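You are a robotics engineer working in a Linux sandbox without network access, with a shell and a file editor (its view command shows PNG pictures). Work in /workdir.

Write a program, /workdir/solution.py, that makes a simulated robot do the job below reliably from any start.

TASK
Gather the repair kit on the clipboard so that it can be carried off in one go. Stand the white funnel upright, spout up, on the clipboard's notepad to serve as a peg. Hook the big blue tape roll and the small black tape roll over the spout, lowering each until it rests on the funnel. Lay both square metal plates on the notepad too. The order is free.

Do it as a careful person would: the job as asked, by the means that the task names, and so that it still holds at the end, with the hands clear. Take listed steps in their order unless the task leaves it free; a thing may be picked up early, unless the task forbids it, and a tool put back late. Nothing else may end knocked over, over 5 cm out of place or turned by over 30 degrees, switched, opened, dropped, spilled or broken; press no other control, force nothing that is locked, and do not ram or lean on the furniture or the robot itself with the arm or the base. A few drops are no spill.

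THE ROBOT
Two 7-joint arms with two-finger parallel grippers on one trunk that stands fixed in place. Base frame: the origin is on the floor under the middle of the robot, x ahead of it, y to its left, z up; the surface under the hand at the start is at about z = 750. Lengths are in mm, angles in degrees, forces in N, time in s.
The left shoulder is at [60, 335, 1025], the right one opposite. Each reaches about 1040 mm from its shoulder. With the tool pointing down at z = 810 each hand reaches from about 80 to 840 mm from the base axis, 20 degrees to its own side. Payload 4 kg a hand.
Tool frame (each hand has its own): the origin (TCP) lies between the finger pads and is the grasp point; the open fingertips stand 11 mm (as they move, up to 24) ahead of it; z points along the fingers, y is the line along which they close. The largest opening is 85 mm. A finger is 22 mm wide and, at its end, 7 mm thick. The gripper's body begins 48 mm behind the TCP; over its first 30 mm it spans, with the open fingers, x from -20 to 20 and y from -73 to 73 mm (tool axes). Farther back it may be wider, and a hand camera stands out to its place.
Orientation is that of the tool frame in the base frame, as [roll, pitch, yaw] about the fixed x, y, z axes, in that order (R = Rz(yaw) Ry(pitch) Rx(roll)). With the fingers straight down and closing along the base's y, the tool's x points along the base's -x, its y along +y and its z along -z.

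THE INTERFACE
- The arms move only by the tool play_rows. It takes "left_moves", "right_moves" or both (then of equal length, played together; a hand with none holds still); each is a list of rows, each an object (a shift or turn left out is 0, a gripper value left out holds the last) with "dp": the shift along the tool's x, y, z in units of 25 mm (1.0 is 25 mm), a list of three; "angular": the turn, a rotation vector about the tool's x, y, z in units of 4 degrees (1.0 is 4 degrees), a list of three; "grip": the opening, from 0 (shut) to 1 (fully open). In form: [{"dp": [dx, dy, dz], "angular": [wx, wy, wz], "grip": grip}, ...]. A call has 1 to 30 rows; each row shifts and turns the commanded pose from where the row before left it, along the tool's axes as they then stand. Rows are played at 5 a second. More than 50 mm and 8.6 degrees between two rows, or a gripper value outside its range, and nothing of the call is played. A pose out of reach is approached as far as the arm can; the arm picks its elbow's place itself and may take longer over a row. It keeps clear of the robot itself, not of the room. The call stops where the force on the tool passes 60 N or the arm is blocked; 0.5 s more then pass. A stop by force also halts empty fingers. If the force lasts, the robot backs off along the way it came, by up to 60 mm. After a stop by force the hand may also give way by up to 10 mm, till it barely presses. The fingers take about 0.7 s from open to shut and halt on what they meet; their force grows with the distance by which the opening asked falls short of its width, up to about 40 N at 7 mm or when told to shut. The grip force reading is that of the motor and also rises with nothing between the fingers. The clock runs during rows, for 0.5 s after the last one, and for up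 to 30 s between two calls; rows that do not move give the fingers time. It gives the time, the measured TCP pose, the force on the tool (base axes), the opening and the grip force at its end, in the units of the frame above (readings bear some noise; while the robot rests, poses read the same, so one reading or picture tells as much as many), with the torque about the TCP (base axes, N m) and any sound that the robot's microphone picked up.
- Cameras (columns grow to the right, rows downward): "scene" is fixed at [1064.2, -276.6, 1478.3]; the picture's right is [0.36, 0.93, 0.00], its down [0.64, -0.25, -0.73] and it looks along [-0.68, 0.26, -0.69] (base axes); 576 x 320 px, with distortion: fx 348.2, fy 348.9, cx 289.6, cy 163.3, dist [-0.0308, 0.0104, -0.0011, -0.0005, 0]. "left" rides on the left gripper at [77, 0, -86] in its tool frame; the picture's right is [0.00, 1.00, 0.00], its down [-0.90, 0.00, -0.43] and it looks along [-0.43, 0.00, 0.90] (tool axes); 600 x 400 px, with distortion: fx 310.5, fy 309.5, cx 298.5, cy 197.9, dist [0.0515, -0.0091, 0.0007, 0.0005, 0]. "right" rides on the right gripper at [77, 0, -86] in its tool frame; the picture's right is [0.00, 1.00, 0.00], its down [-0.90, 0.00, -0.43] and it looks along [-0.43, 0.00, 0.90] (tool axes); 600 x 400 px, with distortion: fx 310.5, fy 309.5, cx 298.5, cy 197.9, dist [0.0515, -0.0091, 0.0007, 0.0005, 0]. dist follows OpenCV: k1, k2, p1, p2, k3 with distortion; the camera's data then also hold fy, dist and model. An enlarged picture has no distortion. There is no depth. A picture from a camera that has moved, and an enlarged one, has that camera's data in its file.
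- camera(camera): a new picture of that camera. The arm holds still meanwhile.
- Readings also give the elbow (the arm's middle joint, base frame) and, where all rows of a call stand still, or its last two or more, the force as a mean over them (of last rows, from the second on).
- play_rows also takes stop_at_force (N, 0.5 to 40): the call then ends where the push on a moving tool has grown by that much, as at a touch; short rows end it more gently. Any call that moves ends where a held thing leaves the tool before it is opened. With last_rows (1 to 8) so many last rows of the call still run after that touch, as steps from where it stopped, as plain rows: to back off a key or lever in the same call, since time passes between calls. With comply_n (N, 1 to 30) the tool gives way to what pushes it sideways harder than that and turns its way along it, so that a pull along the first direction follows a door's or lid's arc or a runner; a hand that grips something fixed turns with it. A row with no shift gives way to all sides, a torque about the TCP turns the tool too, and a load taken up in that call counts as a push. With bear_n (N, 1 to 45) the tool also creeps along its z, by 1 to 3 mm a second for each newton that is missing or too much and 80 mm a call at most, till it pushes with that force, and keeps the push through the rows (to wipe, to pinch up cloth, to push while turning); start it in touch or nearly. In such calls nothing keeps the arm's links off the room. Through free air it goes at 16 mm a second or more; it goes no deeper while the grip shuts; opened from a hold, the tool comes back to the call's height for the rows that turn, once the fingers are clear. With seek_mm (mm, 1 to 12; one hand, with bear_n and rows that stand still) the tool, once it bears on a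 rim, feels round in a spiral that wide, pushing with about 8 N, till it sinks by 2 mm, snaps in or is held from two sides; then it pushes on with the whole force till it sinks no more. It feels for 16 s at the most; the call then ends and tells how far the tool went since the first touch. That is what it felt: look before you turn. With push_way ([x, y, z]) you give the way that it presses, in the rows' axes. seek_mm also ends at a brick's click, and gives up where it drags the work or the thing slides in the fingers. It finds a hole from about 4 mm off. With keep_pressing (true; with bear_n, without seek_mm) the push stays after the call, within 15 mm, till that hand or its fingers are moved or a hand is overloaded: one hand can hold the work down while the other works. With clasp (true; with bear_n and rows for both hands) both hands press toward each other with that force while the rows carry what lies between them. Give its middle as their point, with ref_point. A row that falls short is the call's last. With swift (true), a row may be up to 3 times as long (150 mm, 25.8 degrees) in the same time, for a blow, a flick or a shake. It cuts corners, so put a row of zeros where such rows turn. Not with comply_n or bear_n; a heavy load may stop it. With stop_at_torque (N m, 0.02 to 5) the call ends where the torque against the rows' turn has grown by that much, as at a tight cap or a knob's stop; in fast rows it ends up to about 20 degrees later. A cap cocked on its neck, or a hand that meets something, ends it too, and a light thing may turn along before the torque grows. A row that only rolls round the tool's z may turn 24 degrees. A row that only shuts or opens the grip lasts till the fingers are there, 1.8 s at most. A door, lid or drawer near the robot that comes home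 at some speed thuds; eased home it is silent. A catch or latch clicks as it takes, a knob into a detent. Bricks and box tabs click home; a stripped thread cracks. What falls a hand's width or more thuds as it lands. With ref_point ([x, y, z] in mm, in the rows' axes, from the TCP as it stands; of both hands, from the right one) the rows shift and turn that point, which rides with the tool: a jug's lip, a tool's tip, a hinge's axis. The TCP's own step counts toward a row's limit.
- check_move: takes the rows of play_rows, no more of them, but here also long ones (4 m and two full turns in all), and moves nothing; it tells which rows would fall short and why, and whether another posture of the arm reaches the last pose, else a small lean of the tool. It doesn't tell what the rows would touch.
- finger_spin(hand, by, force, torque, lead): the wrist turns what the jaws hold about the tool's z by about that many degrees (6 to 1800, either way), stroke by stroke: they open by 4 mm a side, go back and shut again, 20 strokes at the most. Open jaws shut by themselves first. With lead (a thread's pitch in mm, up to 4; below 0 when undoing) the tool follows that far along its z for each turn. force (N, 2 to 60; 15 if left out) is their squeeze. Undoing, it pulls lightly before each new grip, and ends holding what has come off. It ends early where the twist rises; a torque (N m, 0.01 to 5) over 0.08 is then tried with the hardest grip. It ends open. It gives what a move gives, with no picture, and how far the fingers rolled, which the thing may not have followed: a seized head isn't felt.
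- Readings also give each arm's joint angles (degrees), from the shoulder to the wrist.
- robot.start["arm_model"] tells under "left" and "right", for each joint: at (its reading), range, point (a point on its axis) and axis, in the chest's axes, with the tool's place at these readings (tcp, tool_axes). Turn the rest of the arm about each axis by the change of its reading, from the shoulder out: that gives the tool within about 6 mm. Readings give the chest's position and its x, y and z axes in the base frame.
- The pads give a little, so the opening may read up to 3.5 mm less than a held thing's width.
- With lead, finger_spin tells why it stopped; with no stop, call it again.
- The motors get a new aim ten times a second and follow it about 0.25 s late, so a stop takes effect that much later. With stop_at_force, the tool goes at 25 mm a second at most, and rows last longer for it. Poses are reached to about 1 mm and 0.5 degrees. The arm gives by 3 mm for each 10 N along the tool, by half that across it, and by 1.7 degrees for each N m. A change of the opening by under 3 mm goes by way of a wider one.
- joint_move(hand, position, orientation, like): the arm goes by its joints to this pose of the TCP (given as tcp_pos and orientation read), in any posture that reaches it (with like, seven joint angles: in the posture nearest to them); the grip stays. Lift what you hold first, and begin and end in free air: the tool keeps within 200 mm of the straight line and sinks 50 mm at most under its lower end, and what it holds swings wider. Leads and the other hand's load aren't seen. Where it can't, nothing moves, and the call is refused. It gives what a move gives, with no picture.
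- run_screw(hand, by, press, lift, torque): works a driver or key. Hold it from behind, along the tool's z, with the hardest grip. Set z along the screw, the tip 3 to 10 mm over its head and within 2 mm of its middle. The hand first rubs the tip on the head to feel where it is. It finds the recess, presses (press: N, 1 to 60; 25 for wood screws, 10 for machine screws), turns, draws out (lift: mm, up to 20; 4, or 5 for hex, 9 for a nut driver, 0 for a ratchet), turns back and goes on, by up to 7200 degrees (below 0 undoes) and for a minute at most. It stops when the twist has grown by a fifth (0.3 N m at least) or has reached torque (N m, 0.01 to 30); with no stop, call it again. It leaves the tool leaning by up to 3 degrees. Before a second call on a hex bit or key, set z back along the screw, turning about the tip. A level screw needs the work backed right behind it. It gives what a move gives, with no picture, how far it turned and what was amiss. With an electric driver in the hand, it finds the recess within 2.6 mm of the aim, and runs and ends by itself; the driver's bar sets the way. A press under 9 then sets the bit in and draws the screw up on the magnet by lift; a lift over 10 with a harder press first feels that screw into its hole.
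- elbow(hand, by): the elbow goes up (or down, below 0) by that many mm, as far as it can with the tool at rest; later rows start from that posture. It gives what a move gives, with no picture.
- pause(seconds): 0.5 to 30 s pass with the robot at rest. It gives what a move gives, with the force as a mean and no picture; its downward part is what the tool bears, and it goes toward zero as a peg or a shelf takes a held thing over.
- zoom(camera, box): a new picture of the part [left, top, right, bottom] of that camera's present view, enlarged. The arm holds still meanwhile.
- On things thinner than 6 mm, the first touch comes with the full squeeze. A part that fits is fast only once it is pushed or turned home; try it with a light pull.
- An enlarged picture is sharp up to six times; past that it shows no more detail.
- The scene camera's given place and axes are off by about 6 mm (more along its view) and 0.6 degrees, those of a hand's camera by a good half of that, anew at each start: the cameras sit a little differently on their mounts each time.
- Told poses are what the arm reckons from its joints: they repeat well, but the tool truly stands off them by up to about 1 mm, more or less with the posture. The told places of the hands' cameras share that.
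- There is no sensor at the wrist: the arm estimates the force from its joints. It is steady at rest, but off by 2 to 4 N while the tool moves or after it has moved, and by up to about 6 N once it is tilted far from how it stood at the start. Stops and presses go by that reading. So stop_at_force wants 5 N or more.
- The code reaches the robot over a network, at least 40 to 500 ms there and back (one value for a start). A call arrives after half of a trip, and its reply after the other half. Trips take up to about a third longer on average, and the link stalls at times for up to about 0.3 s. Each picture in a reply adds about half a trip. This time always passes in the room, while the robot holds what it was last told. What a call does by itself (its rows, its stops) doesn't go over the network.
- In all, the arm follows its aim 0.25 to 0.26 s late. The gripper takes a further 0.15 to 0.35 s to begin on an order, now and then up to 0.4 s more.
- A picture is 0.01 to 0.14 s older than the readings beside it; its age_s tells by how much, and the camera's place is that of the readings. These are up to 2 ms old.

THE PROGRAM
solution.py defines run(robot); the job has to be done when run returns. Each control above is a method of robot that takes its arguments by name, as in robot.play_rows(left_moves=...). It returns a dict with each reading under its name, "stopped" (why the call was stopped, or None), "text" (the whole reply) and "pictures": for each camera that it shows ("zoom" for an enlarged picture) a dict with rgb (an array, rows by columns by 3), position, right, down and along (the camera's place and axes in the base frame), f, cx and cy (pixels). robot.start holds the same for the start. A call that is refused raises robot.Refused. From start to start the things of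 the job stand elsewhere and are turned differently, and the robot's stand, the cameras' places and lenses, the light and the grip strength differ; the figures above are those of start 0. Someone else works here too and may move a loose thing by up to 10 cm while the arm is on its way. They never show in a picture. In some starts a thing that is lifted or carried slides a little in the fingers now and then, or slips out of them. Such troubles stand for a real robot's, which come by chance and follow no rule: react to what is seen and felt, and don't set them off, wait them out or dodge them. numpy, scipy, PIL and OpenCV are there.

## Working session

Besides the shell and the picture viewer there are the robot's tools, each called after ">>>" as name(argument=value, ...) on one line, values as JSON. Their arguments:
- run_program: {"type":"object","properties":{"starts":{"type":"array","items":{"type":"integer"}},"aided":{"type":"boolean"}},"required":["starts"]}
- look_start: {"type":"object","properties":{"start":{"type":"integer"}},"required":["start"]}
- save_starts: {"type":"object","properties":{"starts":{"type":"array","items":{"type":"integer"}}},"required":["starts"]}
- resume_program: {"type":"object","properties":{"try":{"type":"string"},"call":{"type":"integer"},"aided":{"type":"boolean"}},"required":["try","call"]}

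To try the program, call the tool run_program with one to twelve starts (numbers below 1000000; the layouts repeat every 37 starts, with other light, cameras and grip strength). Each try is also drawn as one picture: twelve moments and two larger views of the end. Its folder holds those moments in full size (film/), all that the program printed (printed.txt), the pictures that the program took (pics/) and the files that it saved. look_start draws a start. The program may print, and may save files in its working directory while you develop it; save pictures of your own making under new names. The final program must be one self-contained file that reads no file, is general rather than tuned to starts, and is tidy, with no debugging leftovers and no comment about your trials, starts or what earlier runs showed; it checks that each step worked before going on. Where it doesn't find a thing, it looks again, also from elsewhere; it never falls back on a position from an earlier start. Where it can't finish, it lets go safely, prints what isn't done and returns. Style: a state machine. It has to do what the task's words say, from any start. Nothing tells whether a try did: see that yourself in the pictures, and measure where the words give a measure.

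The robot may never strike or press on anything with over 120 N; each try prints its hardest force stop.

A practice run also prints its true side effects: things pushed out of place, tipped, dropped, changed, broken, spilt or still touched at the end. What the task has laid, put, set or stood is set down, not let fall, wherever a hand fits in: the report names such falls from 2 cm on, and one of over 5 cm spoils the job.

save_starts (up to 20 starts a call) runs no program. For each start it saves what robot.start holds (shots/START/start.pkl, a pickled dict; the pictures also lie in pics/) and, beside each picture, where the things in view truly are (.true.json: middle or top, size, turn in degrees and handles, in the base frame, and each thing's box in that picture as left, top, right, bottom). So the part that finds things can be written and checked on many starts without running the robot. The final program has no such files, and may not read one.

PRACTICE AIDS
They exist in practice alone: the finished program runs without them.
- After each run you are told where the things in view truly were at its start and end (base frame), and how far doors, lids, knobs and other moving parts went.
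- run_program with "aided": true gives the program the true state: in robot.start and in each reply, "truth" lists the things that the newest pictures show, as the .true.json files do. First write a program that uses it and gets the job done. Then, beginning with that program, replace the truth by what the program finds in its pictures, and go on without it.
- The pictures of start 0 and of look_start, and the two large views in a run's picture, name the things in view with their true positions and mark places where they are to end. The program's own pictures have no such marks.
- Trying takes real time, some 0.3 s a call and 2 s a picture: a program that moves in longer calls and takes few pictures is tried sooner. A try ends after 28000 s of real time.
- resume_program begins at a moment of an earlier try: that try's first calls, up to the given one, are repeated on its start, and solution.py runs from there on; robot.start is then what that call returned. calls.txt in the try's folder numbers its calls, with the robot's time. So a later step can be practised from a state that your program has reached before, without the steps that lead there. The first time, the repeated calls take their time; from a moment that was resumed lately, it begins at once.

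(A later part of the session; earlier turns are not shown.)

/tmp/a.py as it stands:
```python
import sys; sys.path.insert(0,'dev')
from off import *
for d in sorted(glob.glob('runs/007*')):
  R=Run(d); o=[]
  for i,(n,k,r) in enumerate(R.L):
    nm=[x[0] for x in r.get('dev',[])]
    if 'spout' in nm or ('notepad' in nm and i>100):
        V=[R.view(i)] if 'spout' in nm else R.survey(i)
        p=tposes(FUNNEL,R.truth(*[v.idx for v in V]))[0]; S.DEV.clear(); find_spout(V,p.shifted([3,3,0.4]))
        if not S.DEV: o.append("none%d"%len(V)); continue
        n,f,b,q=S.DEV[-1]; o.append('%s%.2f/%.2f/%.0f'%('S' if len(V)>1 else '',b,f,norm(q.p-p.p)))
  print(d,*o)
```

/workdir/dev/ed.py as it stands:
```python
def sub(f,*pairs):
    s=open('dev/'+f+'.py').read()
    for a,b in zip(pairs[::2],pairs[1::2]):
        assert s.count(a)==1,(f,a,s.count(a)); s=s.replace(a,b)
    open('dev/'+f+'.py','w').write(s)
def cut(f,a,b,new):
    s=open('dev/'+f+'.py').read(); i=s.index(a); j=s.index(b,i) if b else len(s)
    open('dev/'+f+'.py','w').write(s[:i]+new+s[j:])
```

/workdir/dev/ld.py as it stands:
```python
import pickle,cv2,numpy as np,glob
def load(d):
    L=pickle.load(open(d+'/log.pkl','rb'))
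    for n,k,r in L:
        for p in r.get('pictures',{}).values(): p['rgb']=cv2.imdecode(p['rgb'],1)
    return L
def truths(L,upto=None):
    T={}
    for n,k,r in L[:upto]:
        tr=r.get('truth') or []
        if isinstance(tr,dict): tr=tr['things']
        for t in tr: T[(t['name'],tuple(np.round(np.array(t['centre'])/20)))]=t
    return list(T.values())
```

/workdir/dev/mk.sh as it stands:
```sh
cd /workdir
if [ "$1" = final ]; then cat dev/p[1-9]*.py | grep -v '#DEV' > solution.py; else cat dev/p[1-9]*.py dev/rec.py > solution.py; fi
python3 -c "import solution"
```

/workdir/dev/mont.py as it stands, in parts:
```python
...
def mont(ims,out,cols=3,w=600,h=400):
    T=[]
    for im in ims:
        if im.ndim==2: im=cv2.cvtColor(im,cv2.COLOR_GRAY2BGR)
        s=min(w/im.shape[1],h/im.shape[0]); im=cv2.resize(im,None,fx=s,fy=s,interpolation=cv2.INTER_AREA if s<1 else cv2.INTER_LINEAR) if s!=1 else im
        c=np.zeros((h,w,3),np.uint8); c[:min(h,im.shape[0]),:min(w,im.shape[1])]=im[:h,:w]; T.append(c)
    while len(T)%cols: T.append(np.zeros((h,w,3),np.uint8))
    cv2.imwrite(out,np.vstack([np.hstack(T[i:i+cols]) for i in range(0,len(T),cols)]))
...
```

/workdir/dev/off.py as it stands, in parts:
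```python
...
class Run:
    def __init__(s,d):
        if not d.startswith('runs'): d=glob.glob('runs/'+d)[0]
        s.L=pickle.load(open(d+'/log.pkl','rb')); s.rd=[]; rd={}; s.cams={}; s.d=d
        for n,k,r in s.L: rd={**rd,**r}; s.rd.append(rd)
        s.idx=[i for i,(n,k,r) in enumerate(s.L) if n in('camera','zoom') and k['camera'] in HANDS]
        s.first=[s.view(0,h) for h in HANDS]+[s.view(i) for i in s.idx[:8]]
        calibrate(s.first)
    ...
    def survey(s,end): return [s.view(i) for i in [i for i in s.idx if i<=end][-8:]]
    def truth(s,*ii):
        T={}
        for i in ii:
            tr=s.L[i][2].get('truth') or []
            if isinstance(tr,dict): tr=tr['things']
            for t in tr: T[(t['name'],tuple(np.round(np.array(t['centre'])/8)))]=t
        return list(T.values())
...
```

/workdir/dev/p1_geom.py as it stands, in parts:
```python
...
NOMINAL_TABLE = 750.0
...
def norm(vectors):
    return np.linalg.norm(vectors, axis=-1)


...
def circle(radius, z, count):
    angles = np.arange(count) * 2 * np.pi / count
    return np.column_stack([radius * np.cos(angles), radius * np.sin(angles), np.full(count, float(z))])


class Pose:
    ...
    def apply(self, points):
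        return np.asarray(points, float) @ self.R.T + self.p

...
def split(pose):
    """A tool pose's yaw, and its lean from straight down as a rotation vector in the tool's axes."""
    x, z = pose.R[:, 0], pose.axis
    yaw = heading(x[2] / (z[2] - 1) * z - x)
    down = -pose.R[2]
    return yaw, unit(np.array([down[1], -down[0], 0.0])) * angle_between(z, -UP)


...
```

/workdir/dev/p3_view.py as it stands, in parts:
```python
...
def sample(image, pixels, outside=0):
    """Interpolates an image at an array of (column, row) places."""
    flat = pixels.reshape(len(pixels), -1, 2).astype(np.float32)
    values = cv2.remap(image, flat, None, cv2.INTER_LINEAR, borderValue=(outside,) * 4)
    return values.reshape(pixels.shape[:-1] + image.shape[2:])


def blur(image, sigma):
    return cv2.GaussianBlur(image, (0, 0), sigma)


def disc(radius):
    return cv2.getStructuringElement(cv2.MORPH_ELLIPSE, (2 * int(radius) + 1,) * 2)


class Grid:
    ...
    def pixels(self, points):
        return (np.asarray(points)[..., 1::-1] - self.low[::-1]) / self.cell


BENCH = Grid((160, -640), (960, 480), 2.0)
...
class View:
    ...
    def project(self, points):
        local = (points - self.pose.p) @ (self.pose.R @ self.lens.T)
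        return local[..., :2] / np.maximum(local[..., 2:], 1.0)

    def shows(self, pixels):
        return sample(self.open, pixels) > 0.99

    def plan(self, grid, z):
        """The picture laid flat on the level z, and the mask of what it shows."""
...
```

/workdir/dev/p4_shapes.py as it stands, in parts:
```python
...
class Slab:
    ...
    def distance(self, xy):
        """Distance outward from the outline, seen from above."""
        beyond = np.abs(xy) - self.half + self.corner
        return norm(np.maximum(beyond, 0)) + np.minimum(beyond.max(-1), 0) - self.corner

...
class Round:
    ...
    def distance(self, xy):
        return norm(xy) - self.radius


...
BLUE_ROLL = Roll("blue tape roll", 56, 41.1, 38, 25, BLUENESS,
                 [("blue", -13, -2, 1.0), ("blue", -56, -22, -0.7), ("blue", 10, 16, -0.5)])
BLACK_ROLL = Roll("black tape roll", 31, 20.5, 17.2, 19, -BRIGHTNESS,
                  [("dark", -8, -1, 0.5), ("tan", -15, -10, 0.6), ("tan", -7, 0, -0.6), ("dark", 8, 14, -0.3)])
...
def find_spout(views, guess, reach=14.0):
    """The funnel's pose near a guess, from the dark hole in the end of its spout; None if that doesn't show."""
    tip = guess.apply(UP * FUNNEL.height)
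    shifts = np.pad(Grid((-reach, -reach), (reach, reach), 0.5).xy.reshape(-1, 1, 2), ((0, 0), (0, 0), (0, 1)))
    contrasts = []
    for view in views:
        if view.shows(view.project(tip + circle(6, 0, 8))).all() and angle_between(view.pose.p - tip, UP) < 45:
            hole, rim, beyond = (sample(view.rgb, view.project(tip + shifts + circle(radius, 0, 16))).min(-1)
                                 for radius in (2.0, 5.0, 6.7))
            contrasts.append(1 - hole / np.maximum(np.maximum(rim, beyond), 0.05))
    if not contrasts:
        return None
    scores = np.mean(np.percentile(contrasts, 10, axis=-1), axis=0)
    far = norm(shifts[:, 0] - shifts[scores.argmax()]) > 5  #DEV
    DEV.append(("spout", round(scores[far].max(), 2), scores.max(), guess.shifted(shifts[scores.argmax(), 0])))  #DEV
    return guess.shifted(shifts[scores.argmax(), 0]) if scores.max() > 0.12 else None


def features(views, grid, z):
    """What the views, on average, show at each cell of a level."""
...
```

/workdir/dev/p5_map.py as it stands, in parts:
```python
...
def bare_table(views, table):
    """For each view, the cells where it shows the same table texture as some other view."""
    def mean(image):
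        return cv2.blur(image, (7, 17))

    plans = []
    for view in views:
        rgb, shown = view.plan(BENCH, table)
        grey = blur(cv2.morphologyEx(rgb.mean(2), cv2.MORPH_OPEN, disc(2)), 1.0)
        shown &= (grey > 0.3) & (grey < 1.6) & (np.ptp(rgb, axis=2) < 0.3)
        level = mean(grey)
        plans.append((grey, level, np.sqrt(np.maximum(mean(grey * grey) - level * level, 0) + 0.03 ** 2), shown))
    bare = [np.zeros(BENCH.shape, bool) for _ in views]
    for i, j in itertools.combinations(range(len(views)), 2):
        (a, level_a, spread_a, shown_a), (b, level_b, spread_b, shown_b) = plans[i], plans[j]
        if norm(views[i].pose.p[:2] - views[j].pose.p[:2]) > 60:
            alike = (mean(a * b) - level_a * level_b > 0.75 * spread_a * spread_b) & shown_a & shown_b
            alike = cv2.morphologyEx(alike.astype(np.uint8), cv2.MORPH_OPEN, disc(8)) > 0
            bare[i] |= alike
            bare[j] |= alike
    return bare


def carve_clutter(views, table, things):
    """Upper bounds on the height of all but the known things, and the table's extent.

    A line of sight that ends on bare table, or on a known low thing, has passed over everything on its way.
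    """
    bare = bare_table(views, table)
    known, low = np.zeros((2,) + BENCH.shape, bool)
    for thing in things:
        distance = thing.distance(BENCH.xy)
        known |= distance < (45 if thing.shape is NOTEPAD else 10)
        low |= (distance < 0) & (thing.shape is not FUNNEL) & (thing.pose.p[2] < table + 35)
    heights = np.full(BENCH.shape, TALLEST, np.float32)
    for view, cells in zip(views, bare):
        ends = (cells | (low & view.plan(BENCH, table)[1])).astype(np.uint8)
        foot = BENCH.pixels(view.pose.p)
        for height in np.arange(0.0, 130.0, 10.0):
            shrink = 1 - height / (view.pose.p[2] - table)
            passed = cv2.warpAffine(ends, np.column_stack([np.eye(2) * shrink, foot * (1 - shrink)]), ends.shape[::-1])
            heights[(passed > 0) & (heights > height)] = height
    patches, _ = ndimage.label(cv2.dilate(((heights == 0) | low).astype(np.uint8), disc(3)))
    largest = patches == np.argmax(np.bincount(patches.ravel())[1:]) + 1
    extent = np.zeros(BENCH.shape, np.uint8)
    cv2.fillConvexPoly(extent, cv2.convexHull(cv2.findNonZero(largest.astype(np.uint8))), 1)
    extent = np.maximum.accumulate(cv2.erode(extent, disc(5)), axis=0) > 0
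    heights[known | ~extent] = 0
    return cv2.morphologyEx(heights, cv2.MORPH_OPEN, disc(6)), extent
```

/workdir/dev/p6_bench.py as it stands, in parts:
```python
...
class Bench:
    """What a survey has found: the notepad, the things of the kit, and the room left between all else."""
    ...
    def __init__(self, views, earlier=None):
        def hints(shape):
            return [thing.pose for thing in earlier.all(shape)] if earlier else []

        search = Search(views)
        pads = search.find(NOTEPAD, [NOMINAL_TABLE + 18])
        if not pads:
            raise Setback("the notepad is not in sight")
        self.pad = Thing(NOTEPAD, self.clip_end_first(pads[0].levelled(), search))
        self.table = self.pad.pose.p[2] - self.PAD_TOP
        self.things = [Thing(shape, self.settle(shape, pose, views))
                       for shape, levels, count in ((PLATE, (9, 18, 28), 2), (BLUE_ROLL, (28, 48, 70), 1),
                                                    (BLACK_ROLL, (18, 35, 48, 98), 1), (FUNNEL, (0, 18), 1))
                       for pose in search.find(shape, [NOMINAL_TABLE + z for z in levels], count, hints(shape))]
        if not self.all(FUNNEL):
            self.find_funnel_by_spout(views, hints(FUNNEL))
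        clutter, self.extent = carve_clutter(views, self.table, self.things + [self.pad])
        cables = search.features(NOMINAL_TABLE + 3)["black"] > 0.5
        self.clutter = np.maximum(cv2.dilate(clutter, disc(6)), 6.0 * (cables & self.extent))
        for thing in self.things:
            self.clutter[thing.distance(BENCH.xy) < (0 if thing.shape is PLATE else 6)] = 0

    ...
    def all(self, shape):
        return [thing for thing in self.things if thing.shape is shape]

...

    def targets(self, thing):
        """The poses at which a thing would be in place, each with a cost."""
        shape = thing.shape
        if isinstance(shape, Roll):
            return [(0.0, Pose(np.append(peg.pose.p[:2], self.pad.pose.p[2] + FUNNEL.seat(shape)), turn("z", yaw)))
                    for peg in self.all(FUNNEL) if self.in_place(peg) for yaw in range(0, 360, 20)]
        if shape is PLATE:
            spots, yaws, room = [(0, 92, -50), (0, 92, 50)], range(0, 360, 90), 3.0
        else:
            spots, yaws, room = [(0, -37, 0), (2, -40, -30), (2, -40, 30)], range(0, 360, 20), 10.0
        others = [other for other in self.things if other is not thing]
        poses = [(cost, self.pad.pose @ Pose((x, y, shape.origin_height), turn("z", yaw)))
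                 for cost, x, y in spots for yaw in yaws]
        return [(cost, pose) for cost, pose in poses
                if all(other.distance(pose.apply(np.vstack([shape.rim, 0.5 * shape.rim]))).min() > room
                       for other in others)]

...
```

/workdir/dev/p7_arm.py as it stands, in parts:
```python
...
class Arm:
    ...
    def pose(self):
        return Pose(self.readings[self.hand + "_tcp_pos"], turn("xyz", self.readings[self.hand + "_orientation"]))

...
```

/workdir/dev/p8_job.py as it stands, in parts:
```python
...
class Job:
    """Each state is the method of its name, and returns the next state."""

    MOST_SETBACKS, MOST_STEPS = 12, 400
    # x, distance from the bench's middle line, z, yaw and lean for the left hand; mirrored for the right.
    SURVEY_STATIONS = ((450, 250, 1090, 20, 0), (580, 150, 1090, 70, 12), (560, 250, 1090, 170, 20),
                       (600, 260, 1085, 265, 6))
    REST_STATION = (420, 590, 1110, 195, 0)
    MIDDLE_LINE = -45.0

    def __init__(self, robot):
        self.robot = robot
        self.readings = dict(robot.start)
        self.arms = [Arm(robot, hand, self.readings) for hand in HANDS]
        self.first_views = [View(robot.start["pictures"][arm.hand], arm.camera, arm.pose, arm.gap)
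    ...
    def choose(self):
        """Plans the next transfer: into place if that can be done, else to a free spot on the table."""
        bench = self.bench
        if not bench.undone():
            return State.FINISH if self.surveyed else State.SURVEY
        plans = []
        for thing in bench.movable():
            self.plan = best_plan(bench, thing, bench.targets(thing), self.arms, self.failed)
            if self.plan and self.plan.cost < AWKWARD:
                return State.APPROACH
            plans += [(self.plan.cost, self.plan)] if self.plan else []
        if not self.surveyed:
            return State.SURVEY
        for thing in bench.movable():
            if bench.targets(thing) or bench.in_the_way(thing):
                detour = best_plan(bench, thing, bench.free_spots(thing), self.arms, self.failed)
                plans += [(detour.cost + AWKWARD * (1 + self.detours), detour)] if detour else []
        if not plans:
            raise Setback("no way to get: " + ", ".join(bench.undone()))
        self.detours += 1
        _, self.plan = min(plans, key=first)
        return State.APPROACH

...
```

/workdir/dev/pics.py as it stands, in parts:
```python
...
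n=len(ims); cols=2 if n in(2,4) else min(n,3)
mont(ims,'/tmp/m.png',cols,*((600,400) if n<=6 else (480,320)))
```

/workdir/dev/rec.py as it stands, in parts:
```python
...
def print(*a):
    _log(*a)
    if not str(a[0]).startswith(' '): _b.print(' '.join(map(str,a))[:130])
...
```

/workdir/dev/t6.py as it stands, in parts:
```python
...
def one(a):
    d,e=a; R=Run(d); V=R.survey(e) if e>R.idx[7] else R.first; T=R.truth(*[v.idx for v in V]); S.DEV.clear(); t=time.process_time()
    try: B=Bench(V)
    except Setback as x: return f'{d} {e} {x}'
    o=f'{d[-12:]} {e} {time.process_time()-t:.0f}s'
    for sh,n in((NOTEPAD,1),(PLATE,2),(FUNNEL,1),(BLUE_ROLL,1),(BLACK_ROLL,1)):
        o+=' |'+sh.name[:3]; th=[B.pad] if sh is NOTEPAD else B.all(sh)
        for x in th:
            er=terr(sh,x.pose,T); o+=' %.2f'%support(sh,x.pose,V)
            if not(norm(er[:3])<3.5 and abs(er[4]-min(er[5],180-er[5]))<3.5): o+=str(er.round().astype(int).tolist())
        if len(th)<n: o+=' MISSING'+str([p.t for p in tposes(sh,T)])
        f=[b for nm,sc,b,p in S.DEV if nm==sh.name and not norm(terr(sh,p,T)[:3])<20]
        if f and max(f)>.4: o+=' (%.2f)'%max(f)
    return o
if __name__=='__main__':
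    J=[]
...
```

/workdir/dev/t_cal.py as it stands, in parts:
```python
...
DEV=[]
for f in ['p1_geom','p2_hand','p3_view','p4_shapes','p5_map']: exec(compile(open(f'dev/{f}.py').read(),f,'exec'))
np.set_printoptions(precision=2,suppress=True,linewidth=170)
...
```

```bash
cd /workdir; cat > /tmp/e.py <<'EOF'
import sys; sys.path.insert(0,'dev')
from ed import *
cut('p4_shapes','    contrasts = []\n','    far = norm(','''    views = [view for view in views if view.shows(view.project(tip + circle(6, 0, 8))).all()] or views
    scores = np.zeros(len(shifts))
    for view in views:
        hole, rim, beyond = (sample(view.rgb, view.project(tip + shifts + circle(radius, 0, 16))).min(-1)
                             for radius in (2.0, 5.0, 6.7))
        scores += np.percentile(np.maximum(rim, beyond) - hole, 10, axis=-1) / len(views)
''')
EOF
python3 /tmp/e.py; sh dev/mk.sh; python3 /tmp/a.py; cat > dev/t4.py <<'EOF'
import sys; sys.path.insert(0,'dev')
from off import *
from multiprocessing import Pool
cv2.setNumThreads(1)
def one(a):
    d,e=(a+':0').split(':')[:2]; R=Run(d); V=R.survey(int(e)) if int(e) else R.first; B=Bench(V)
    P=[v.plan(BENCH,B.table) for v in V]; cnt=sum(s*1 for _,s in P); im=(sum(r*s[...,None] for r,s in P)/np.maximum(cnt,1)[...,None]*110).clip(0,255).astype(np.uint8)[...,::-1].copy()
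    col=cv2.applyColorMap((np.minimum(B.clutter,150)*1.7).astype(np.uint8),cv2.COLORMAP_JET); m=B.clutter>0; im[m]=(im[m]*.6+col[m]*.4)
    cv2.drawContours(im,cv2.findContours(B.extent.astype(np.uint8),0,1)[0],-1,(0,255,0),1)
    for t in B.things+[B.pad]: cv2.polylines(im,[BENCH.pixels(t.pose.apply(t.shape.rim)).astype(np.int32)],True,(0,255,255),1)
    cv2.putText(im,a[-14:],(3,14),0,.5,(0,255,255),1)
    return im
if __name__=='__main__': mont(Pool().map(one,sys.argv[1:]),'/tmp/m.png',min(3,len(sys.argv)-1),561,401)
EOF
export OMP_NUM_THREADS=1; python3 dev/t4.py runs/007*
```

```text
runs/007_start1 0.70/0.06/1 0.64/0.20/1 0.66/0.25/1 0.70/0.17/1 S0.32/0.04/1
runs/007_start2 0.70/0.11/2 0.86/0.22/1 0.88/0.23/1 0.63/0.34/3 0.84/0.41/1 0.76/0.16/1 0.76/0.35/1 S0.45/0.00/1
runs/007_start3 0.67/0.03/1 0.73/0.30/2 0.71/0.27/2 0.58/0.14/2 0.50/0.21/2 0.18/0.16/11 0.24/0.19/2 0.51/0.42/0 0.66/0.15/2 0.67/0.23/2 0.27/0.27/18 0.10/0.04/20 0.40/0.39/1 0.12/0.08/6
runs/007_start4 0.58/0.13/1 0.74/0.33/1 S0.40/0.02/2 S0.42/0.02/2
runs/007_start5 0.65/0.07/1 0.62/0.39/1 0.55/0.17/1 0.52/0.11/0 0.19/0.12/3 0.56/0.19/1 0.44/0.30/2 0.17/0.14/2 0.23/0.17/2 0.53/0.12/1 0.39/0.38/10 0.13/0.08/1 0.40/0.39/11 0.13/0.09/1
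runs/007_start6 0.77/0.07/1 0.64/0.20/3 S0.31/0.02/3
```

View /tmp/m.png

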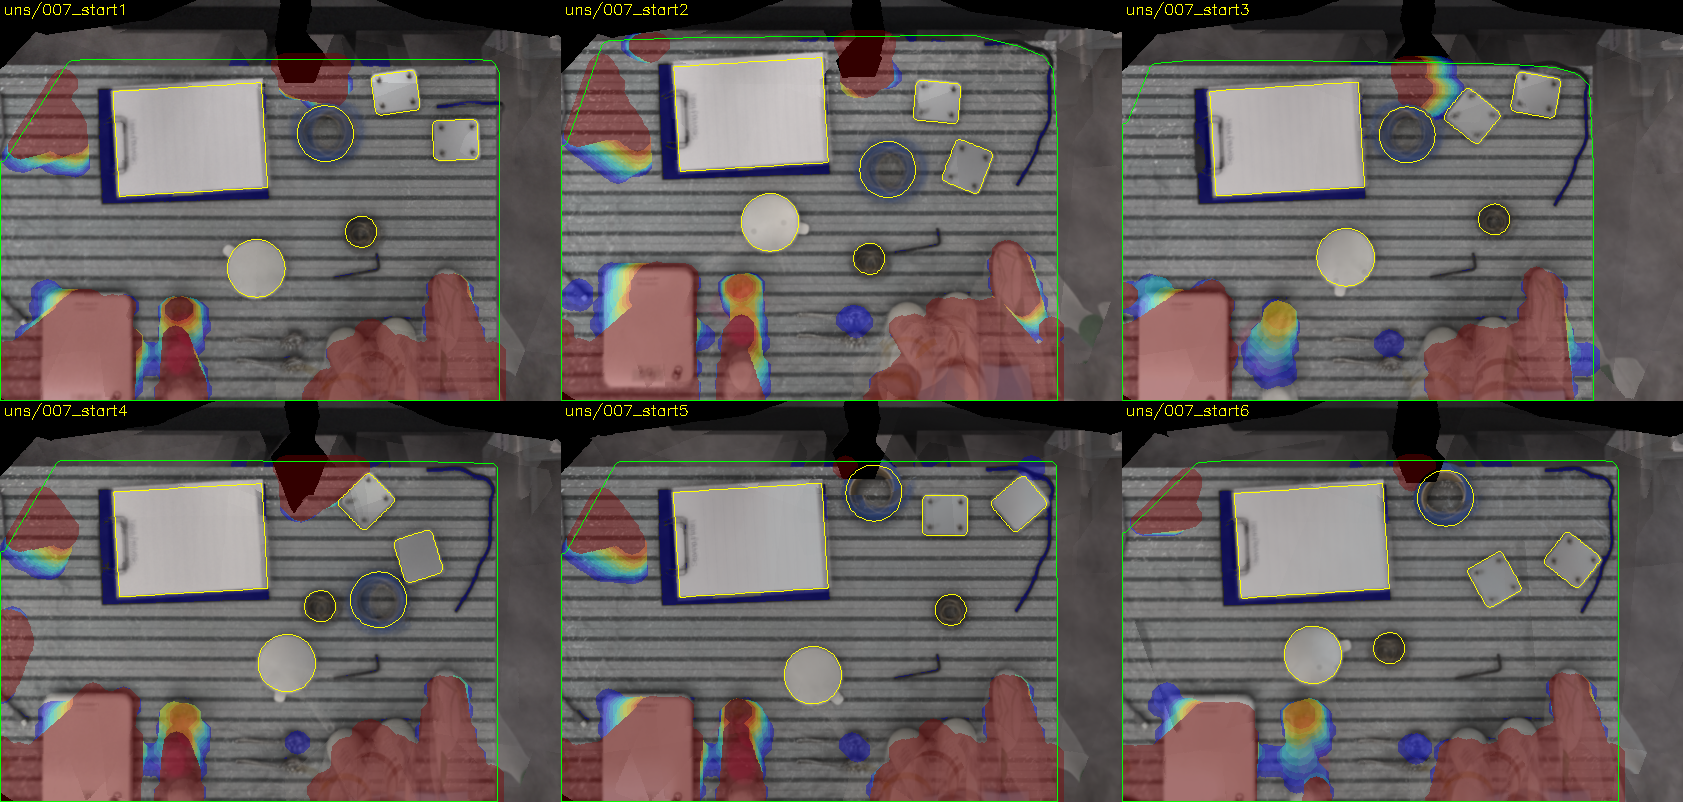

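```bash
cd /workdir; cat > /tmp/a.py <<'EOF'
import sys; sys.path.insert(0,'dev')
from off import *
R=Run('007_start2'); V=R.first; bare=bare_table(V,750.3); ims=[]
for v,b in zip(V,bare):
    rgb,s=v.plan(BENCH,750.3); im=(rgb*s[...,None]*120).clip(0,255).astype(np.uint8)[...,::-1].copy()
    if s[280:330,320:420].mean()<.2: continue
    cv2.drawContours(im,cv2.findContours(b.astype(np.uint8),1,1)[0],-1,(0,255,0),1)
    for c in ((800,50),(780,150)): cv2.circle(im,BENCH.pixels(np.array(c)).astype(int).tolist(),22,(0,0,255),1)
    ims.append(im[240:380,280:490])
mont(ims,'/tmp/m.png',3,420,280)
print([ (t['name'],t['centre'],t.get('size')) for t in R.truth(*[v.idx for v in V]) if t['centre'][0]>690])
EOF
python3 /tmp/a.py
```

```text
[('spray bottle trigger', [737.0, 250.0, 975.0], None), ('lid', [780.0, 150.0, 958.0], [44.0, 44.0, 16.0]), ('lid', [730.0, -280.0, 829.0], [47.0, 47.0, 15.0]), ('spray bottle', [700.0, 250.0, 885.0], [111.0, 58.0, 270.0]), ('lid', [800.0, 50.0, 958.0], [44.0, 44.0, 16.0]), ('sprinkle jar', [730.0, -280.0, 791.0], [56.0, 56.0, 83.0]), ('chocolate mix bottle', [780.0, 150.0, 856.0], [78.0, 78.0, 213.0]), ('vanilla mix bottle', [800.0, 50.0, 856.0], [78.0, 78.0, 213.0])]
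```

View /tmp/m.png

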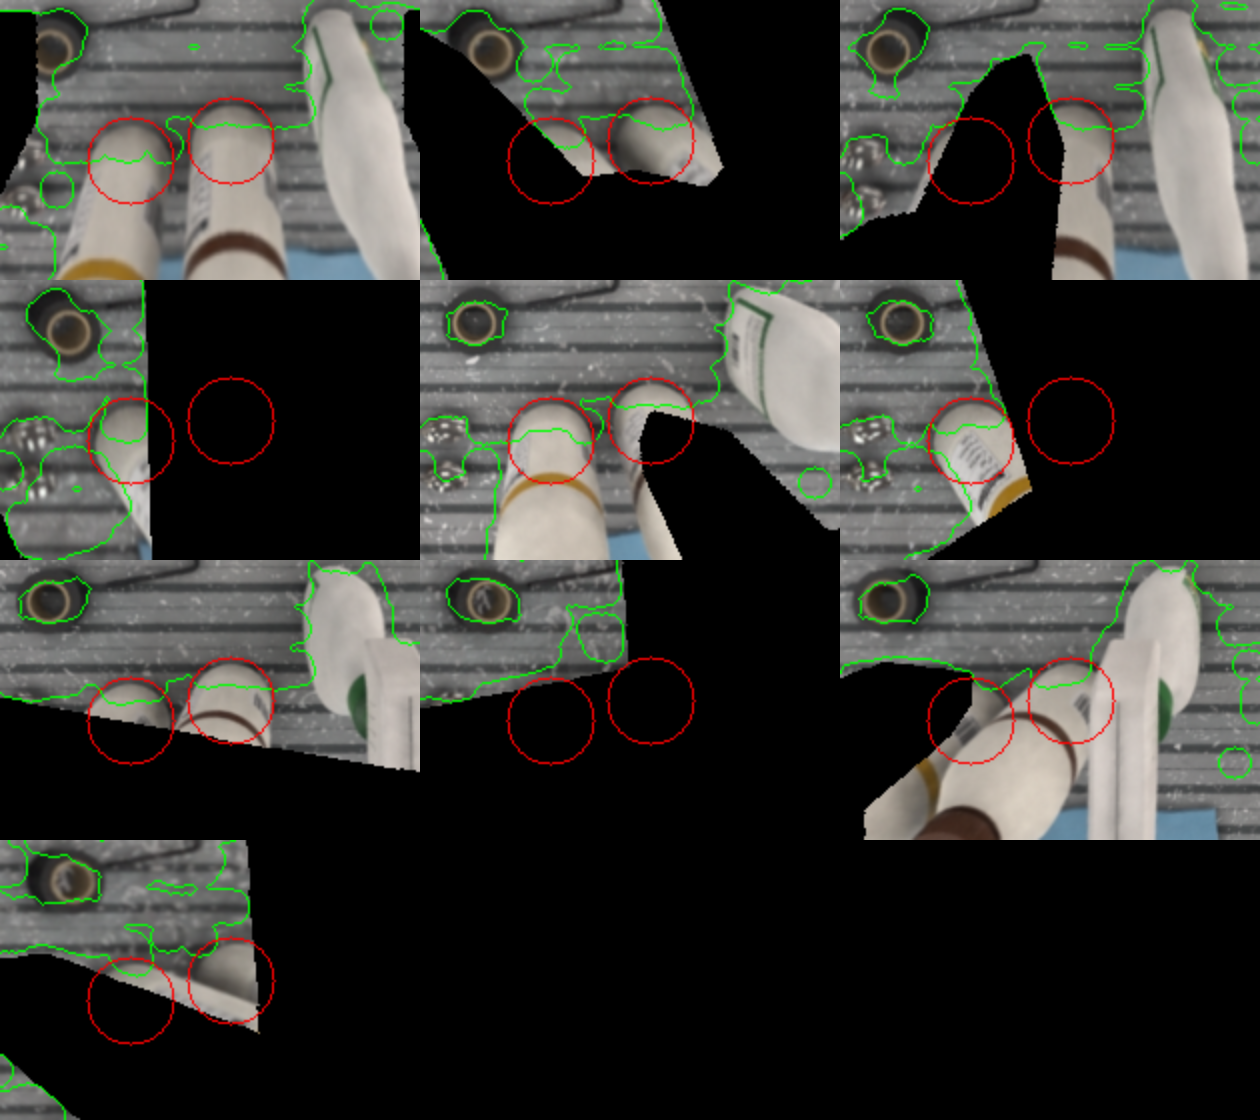

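```bash
cd /workdir; cat > /tmp/e.py <<'EOF'
import sys; sys.path.insert(0,'dev')
from ed import *
sub('p5_map','''        shown &= (grey > 0.3) & (grey < 1.6) & (np.ptp(rgb, axis=2) < 0.3)
''','''        grooves = (grey < 0.85 * bridge(grey, 7)) & shown
        ribbed = bridge(cv2.morphologyEx(grooves.astype(np.uint8), cv2.MORPH_OPEN, np.ones((1, 5))), 19) > 0
        shown &= ribbed & (grey > 0.25) & (grey < 1.6) & (np.ptp(rgb, axis=2) < 0.3)
''','''    plans = []
''','''    def bridge(image, cells):
        return cv2.morphologyEx(image, cv2.MORPH_CLOSE, np.ones((cells, 1)))

    plans = []
''','the same table texture as','the same ribbed table as')
sub('p8_job','''((450, 250, 1090, 20, 0), (580, 150, 1090, 70, 12), (560, 250, 1090, 170, 20),
                       (600, 260, 1085, 265, 6))''','''((450, 250, 1090, 20, 0), (580, 150, 1090, 65, 12), (450, 150, 1090, 105, 18),
                       (560, 250, 1090, 170, 20), (600, 260, 1085, 265, 6))''')
sub('p6_bench','cv2.dilate(clutter, disc(6))','cv2.dilate(clutter, disc(3))')
EOF
python3 /tmp/e.py; sh dev/mk.sh; export OMP_NUM_THREADS=1; python3 dev/t4.py runs/007_start{2,3,6} runs/005_start{8,14,28}
python3 - <<'EOF'
s=open('/workdir/dev/off.py').read()
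s=s.replace("        s.first=[","        e=[i for i,(n,k,r) in enumerate(s.L) if 'dev' in r]; s.n=len([i for i in s.idx if i<=e[0]]) if e else 8\n        s.first=[").replace('s.idx[:8]','s.idx[:s.n]').replace('[-8:]','[-s.n:]')
open('/workdir/dev/off.py','w').write(s)
s=open('/workdir/dev/t6.py').read().replace('R.idx[7]','R.idx[R.n-1]'); open('/workdir/dev/t6.py','w').write(s)
EOF
```

```text
(no output)
```

View /tmp/m.png

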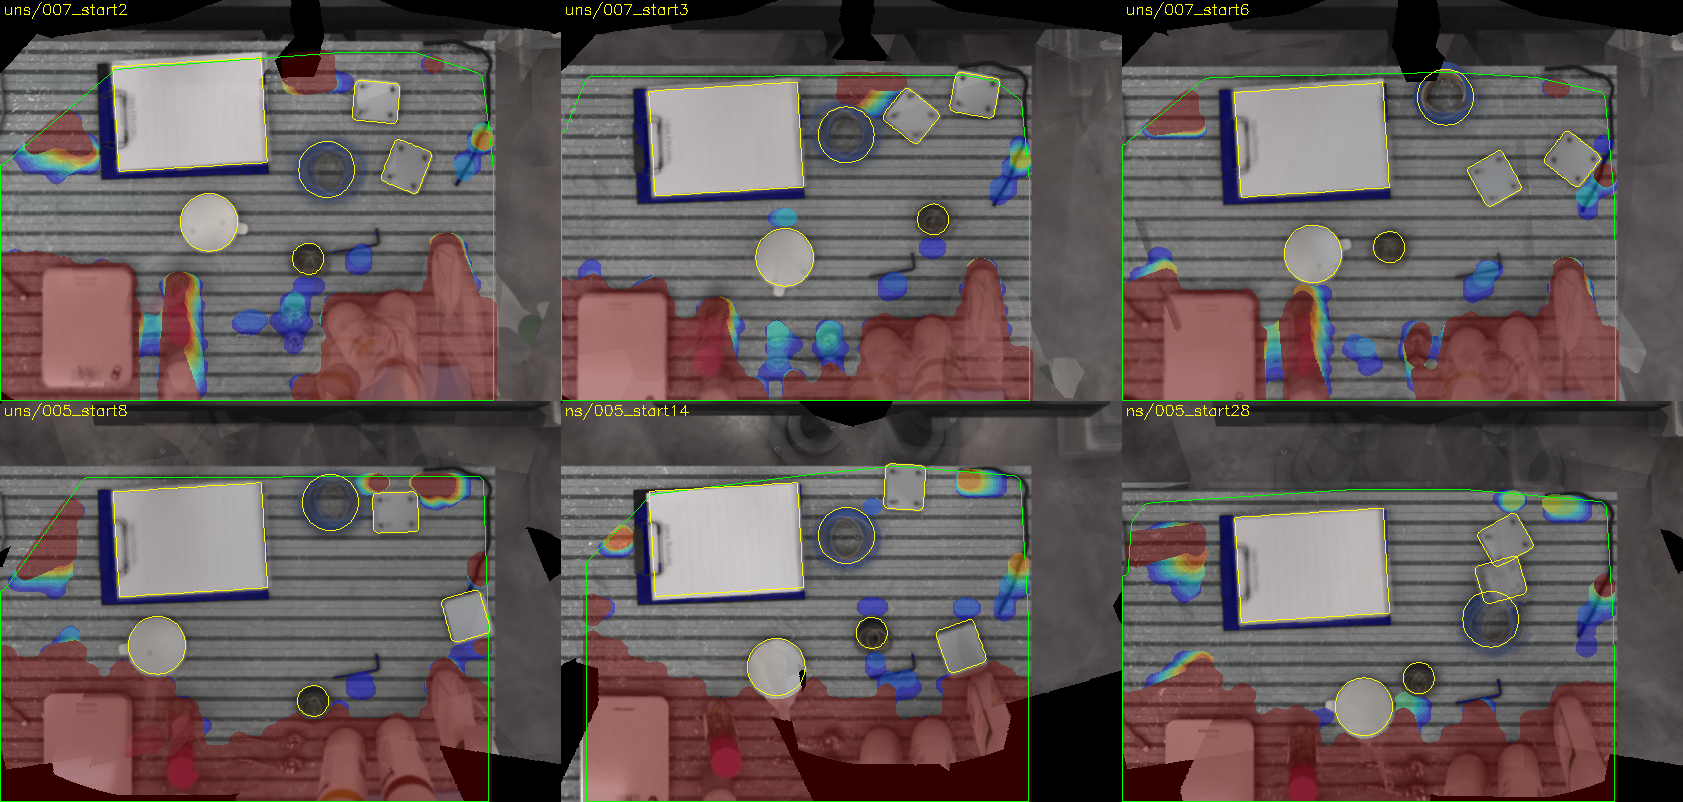

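```bash
cd /workdir; cat > /tmp/e.py <<'EOF'
import sys; sys.path.insert(0,'dev')
from ed import *
cut('p5_map','        grooves = (','        level = mean(grey)','''        ribs = cv2.morphologyEx(grey, cv2.MORPH_CLOSE, np.ones((7, 1)))
        grooves = ((grey < 0.8 * ribs) & shown).astype(np.float32)
        paler = grey * blur(grooves, 15) > 1.2 * blur(grooves * ribs, 15)
        shown &= ~paler & (grey > 0.3) & (np.ptp(rgb, axis=2) < 0.3)
''')
cut('p5_map','    def bridge','    plans = []','')
sub('p6_bench','cv2.dilate(clutter, disc(3))','cv2.dilate(clutter, disc(4))')
EOF
python3 /tmp/e.py; sh dev/mk.sh; export OMP_NUM_THREADS=1; python3 dev/t4.py runs/007_start{2,3,6} runs/005_start{8,14,28}
```

```text
(no output)
```

View /tmp/m.png

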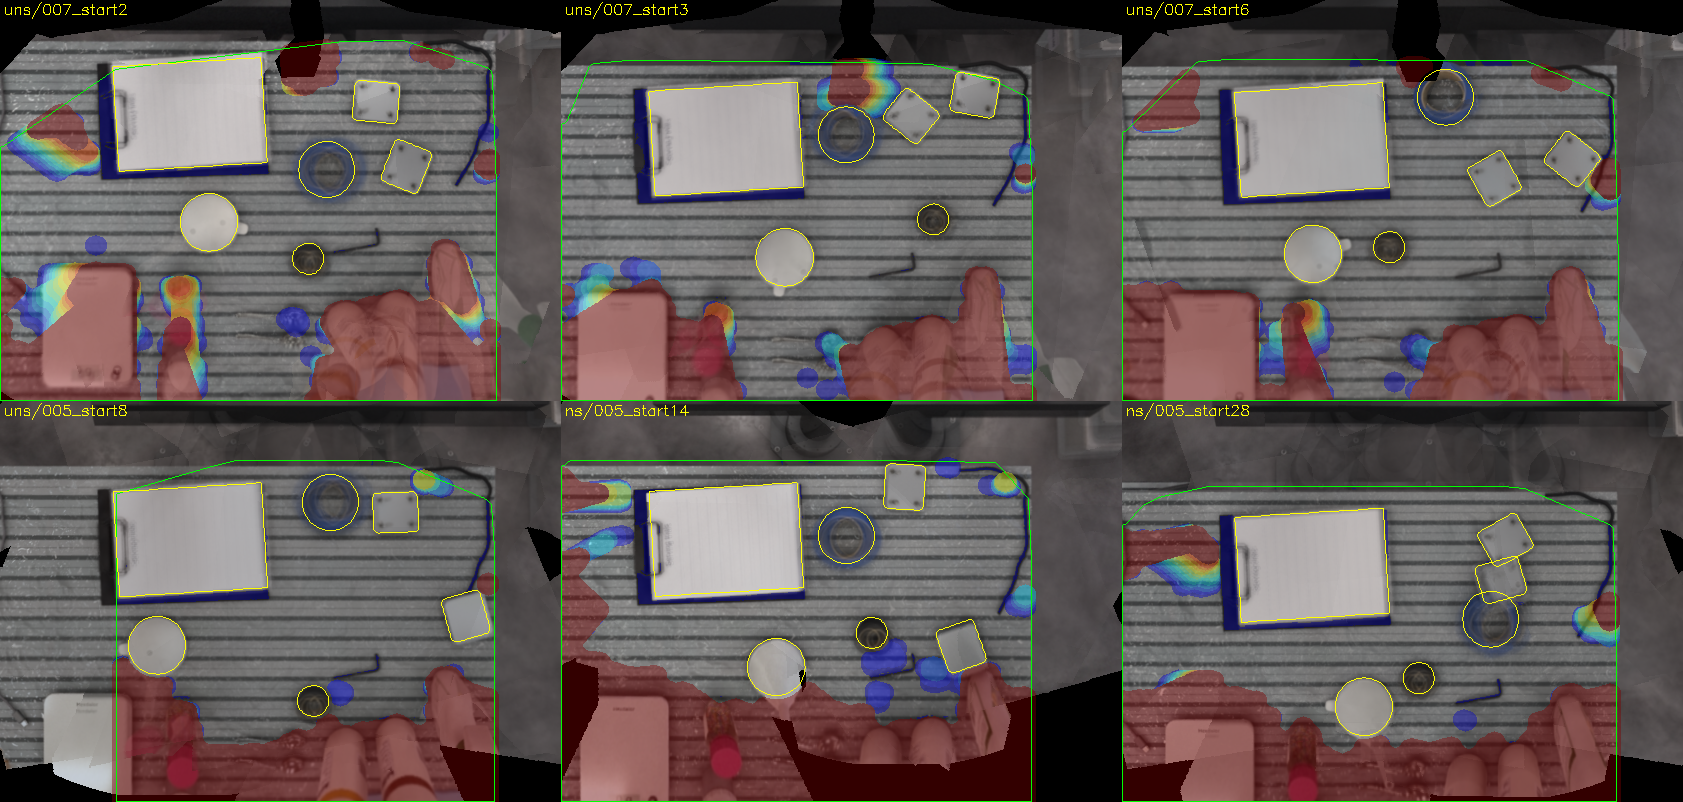

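```bash
cd /workdir; cat > /tmp/e.py <<'EOF'
import sys; sys.path.insert(0,'dev')
from ed import *
sub('p5_map','''        paler = grey * blur(grooves, 15) > 1.2 * blur(grooves * ribs, 15)
        shown &= ~paler & (grey > 0.3) &''','''        usual = np.maximum(blur(grooves * ribs, 15) / (blur(grooves, 15) + 1e-3), 0.92)
        shown &= (grey < 1.2 * usual) & (grey > 0.3) &''','def carve_clutter(views, table, things):','def carve_clutter(views, table, things, cables):',
'''    known, low = np.zeros((2,) + BENCH.shape, bool)
''','''    known, low = cv2.dilate(cables.astype(np.uint8), disc(4)) > 0, np.zeros(BENCH.shape, bool)
''')
sub('p6_bench','''        clutter, self.extent = carve_clutter(views, self.table, self.things + [self.pad])
        cables = search.features(NOMINAL_TABLE + 3)["black"] > 0.5
        self.clutter = np.maximum(cv2.dilate(clutter, disc(4)), 6.0 * (cables & self.extent))
''','''        cables = search.features(NOMINAL_TABLE + 3)["black"] > 0.5
        self.clutter = carve_clutter(views, self.table, self.things + [self.pad], cables)
''')
sub('p5_map','''    return cv2.morphologyEx(heights, cv2.MORPH_OPEN, disc(6)), extent''','''    return np.maximum(cv2.dilate(cv2.erode(heights, disc(7)), disc(12)), 6.0 * cables)''',", and the table's extent.",".")
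EOF
python3 /tmp/e.py; sh dev/mk.sh; export OMP_NUM_THREADS=1; python3 dev/t4.py runs/007_start{2,3,6}
```

```text
multiprocessing.pool.RemoteTraceback: 
"""
Traceback (most recent call last):
  File "/workdir/dev/t4.py", line 9, in one
    cv2.drawContours(im,cv2.findContours(B.extent.astype(np.uint8),0,1)[0],-1,(0,255,0),1)
                                         ^^^^^^^^
AttributeError: 'Bench' object has no attribute 'extent'
"""

The above exception was the direct cause of the following exception:

Traceback (most recent call last):
  File "/workdir/dev/t4.py", line 13, in <module>
    if __name__=='__main__': mont(Pool().map(one,sys.argv[1:]),'/tmp/m.png',min(3,len(sys.argv)-1),561,401)
                                  ~~~~~~~~~~^^^^^^^^^^^^^^^^^^
AttributeError: 'Bench' object has no attribute 'extent'
```

View /tmp/m.png

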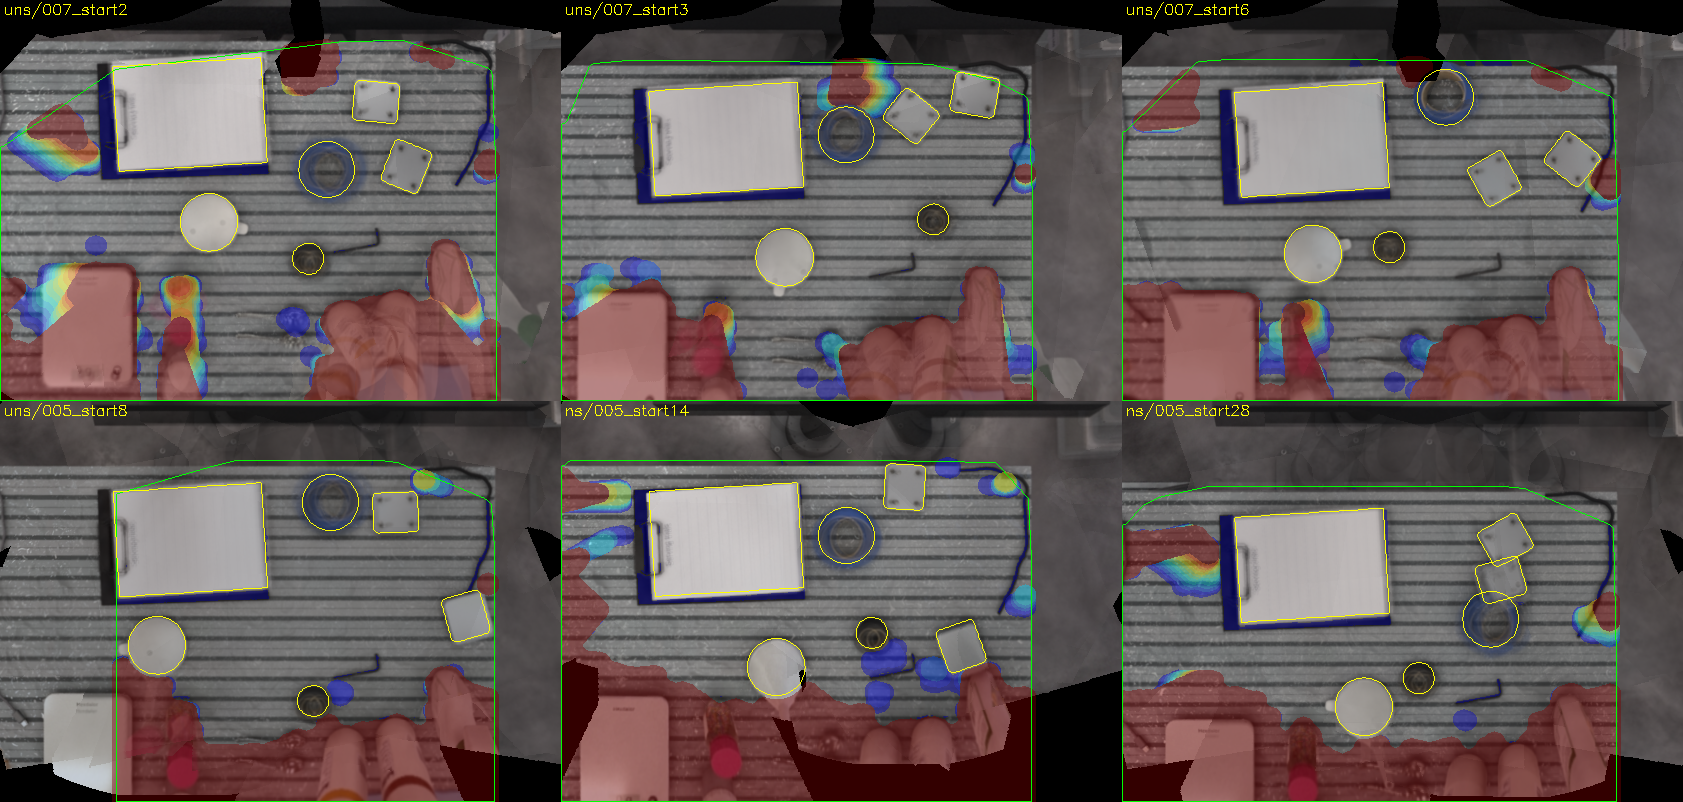

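```bash
cd /workdir; sed -i '/B.extent/d' dev/t4.py; cat > /tmp/e.py <<'EOF'
import sys; sys.path.insert(0,'dev')
from ed import *
sub('p6_bench','''    def targets(self, thing):''','''    def in_the_way(self, thing):
        """Whether a thing lies on the notepad, or on or beside another thing of the kit."""
        rim = thing.pose.apply(thing.shape.rim)
        return self.pad.distance(rim).min() < 0 or any(
            other.distance(rim).min() < 15 for other in self.things if other is not thing)

    def targets(self, thing):''','''        if isinstance(shape, Roll):
''','''        if shape is BLACK_ROLL and not any(map(self.in_place, self.all(BLUE_ROLL))):
            return []
        if isinstance(shape, Roll):
''')
EOF
python3 /tmp/e.py; sh dev/mk.sh
```

```text
(no output)
```

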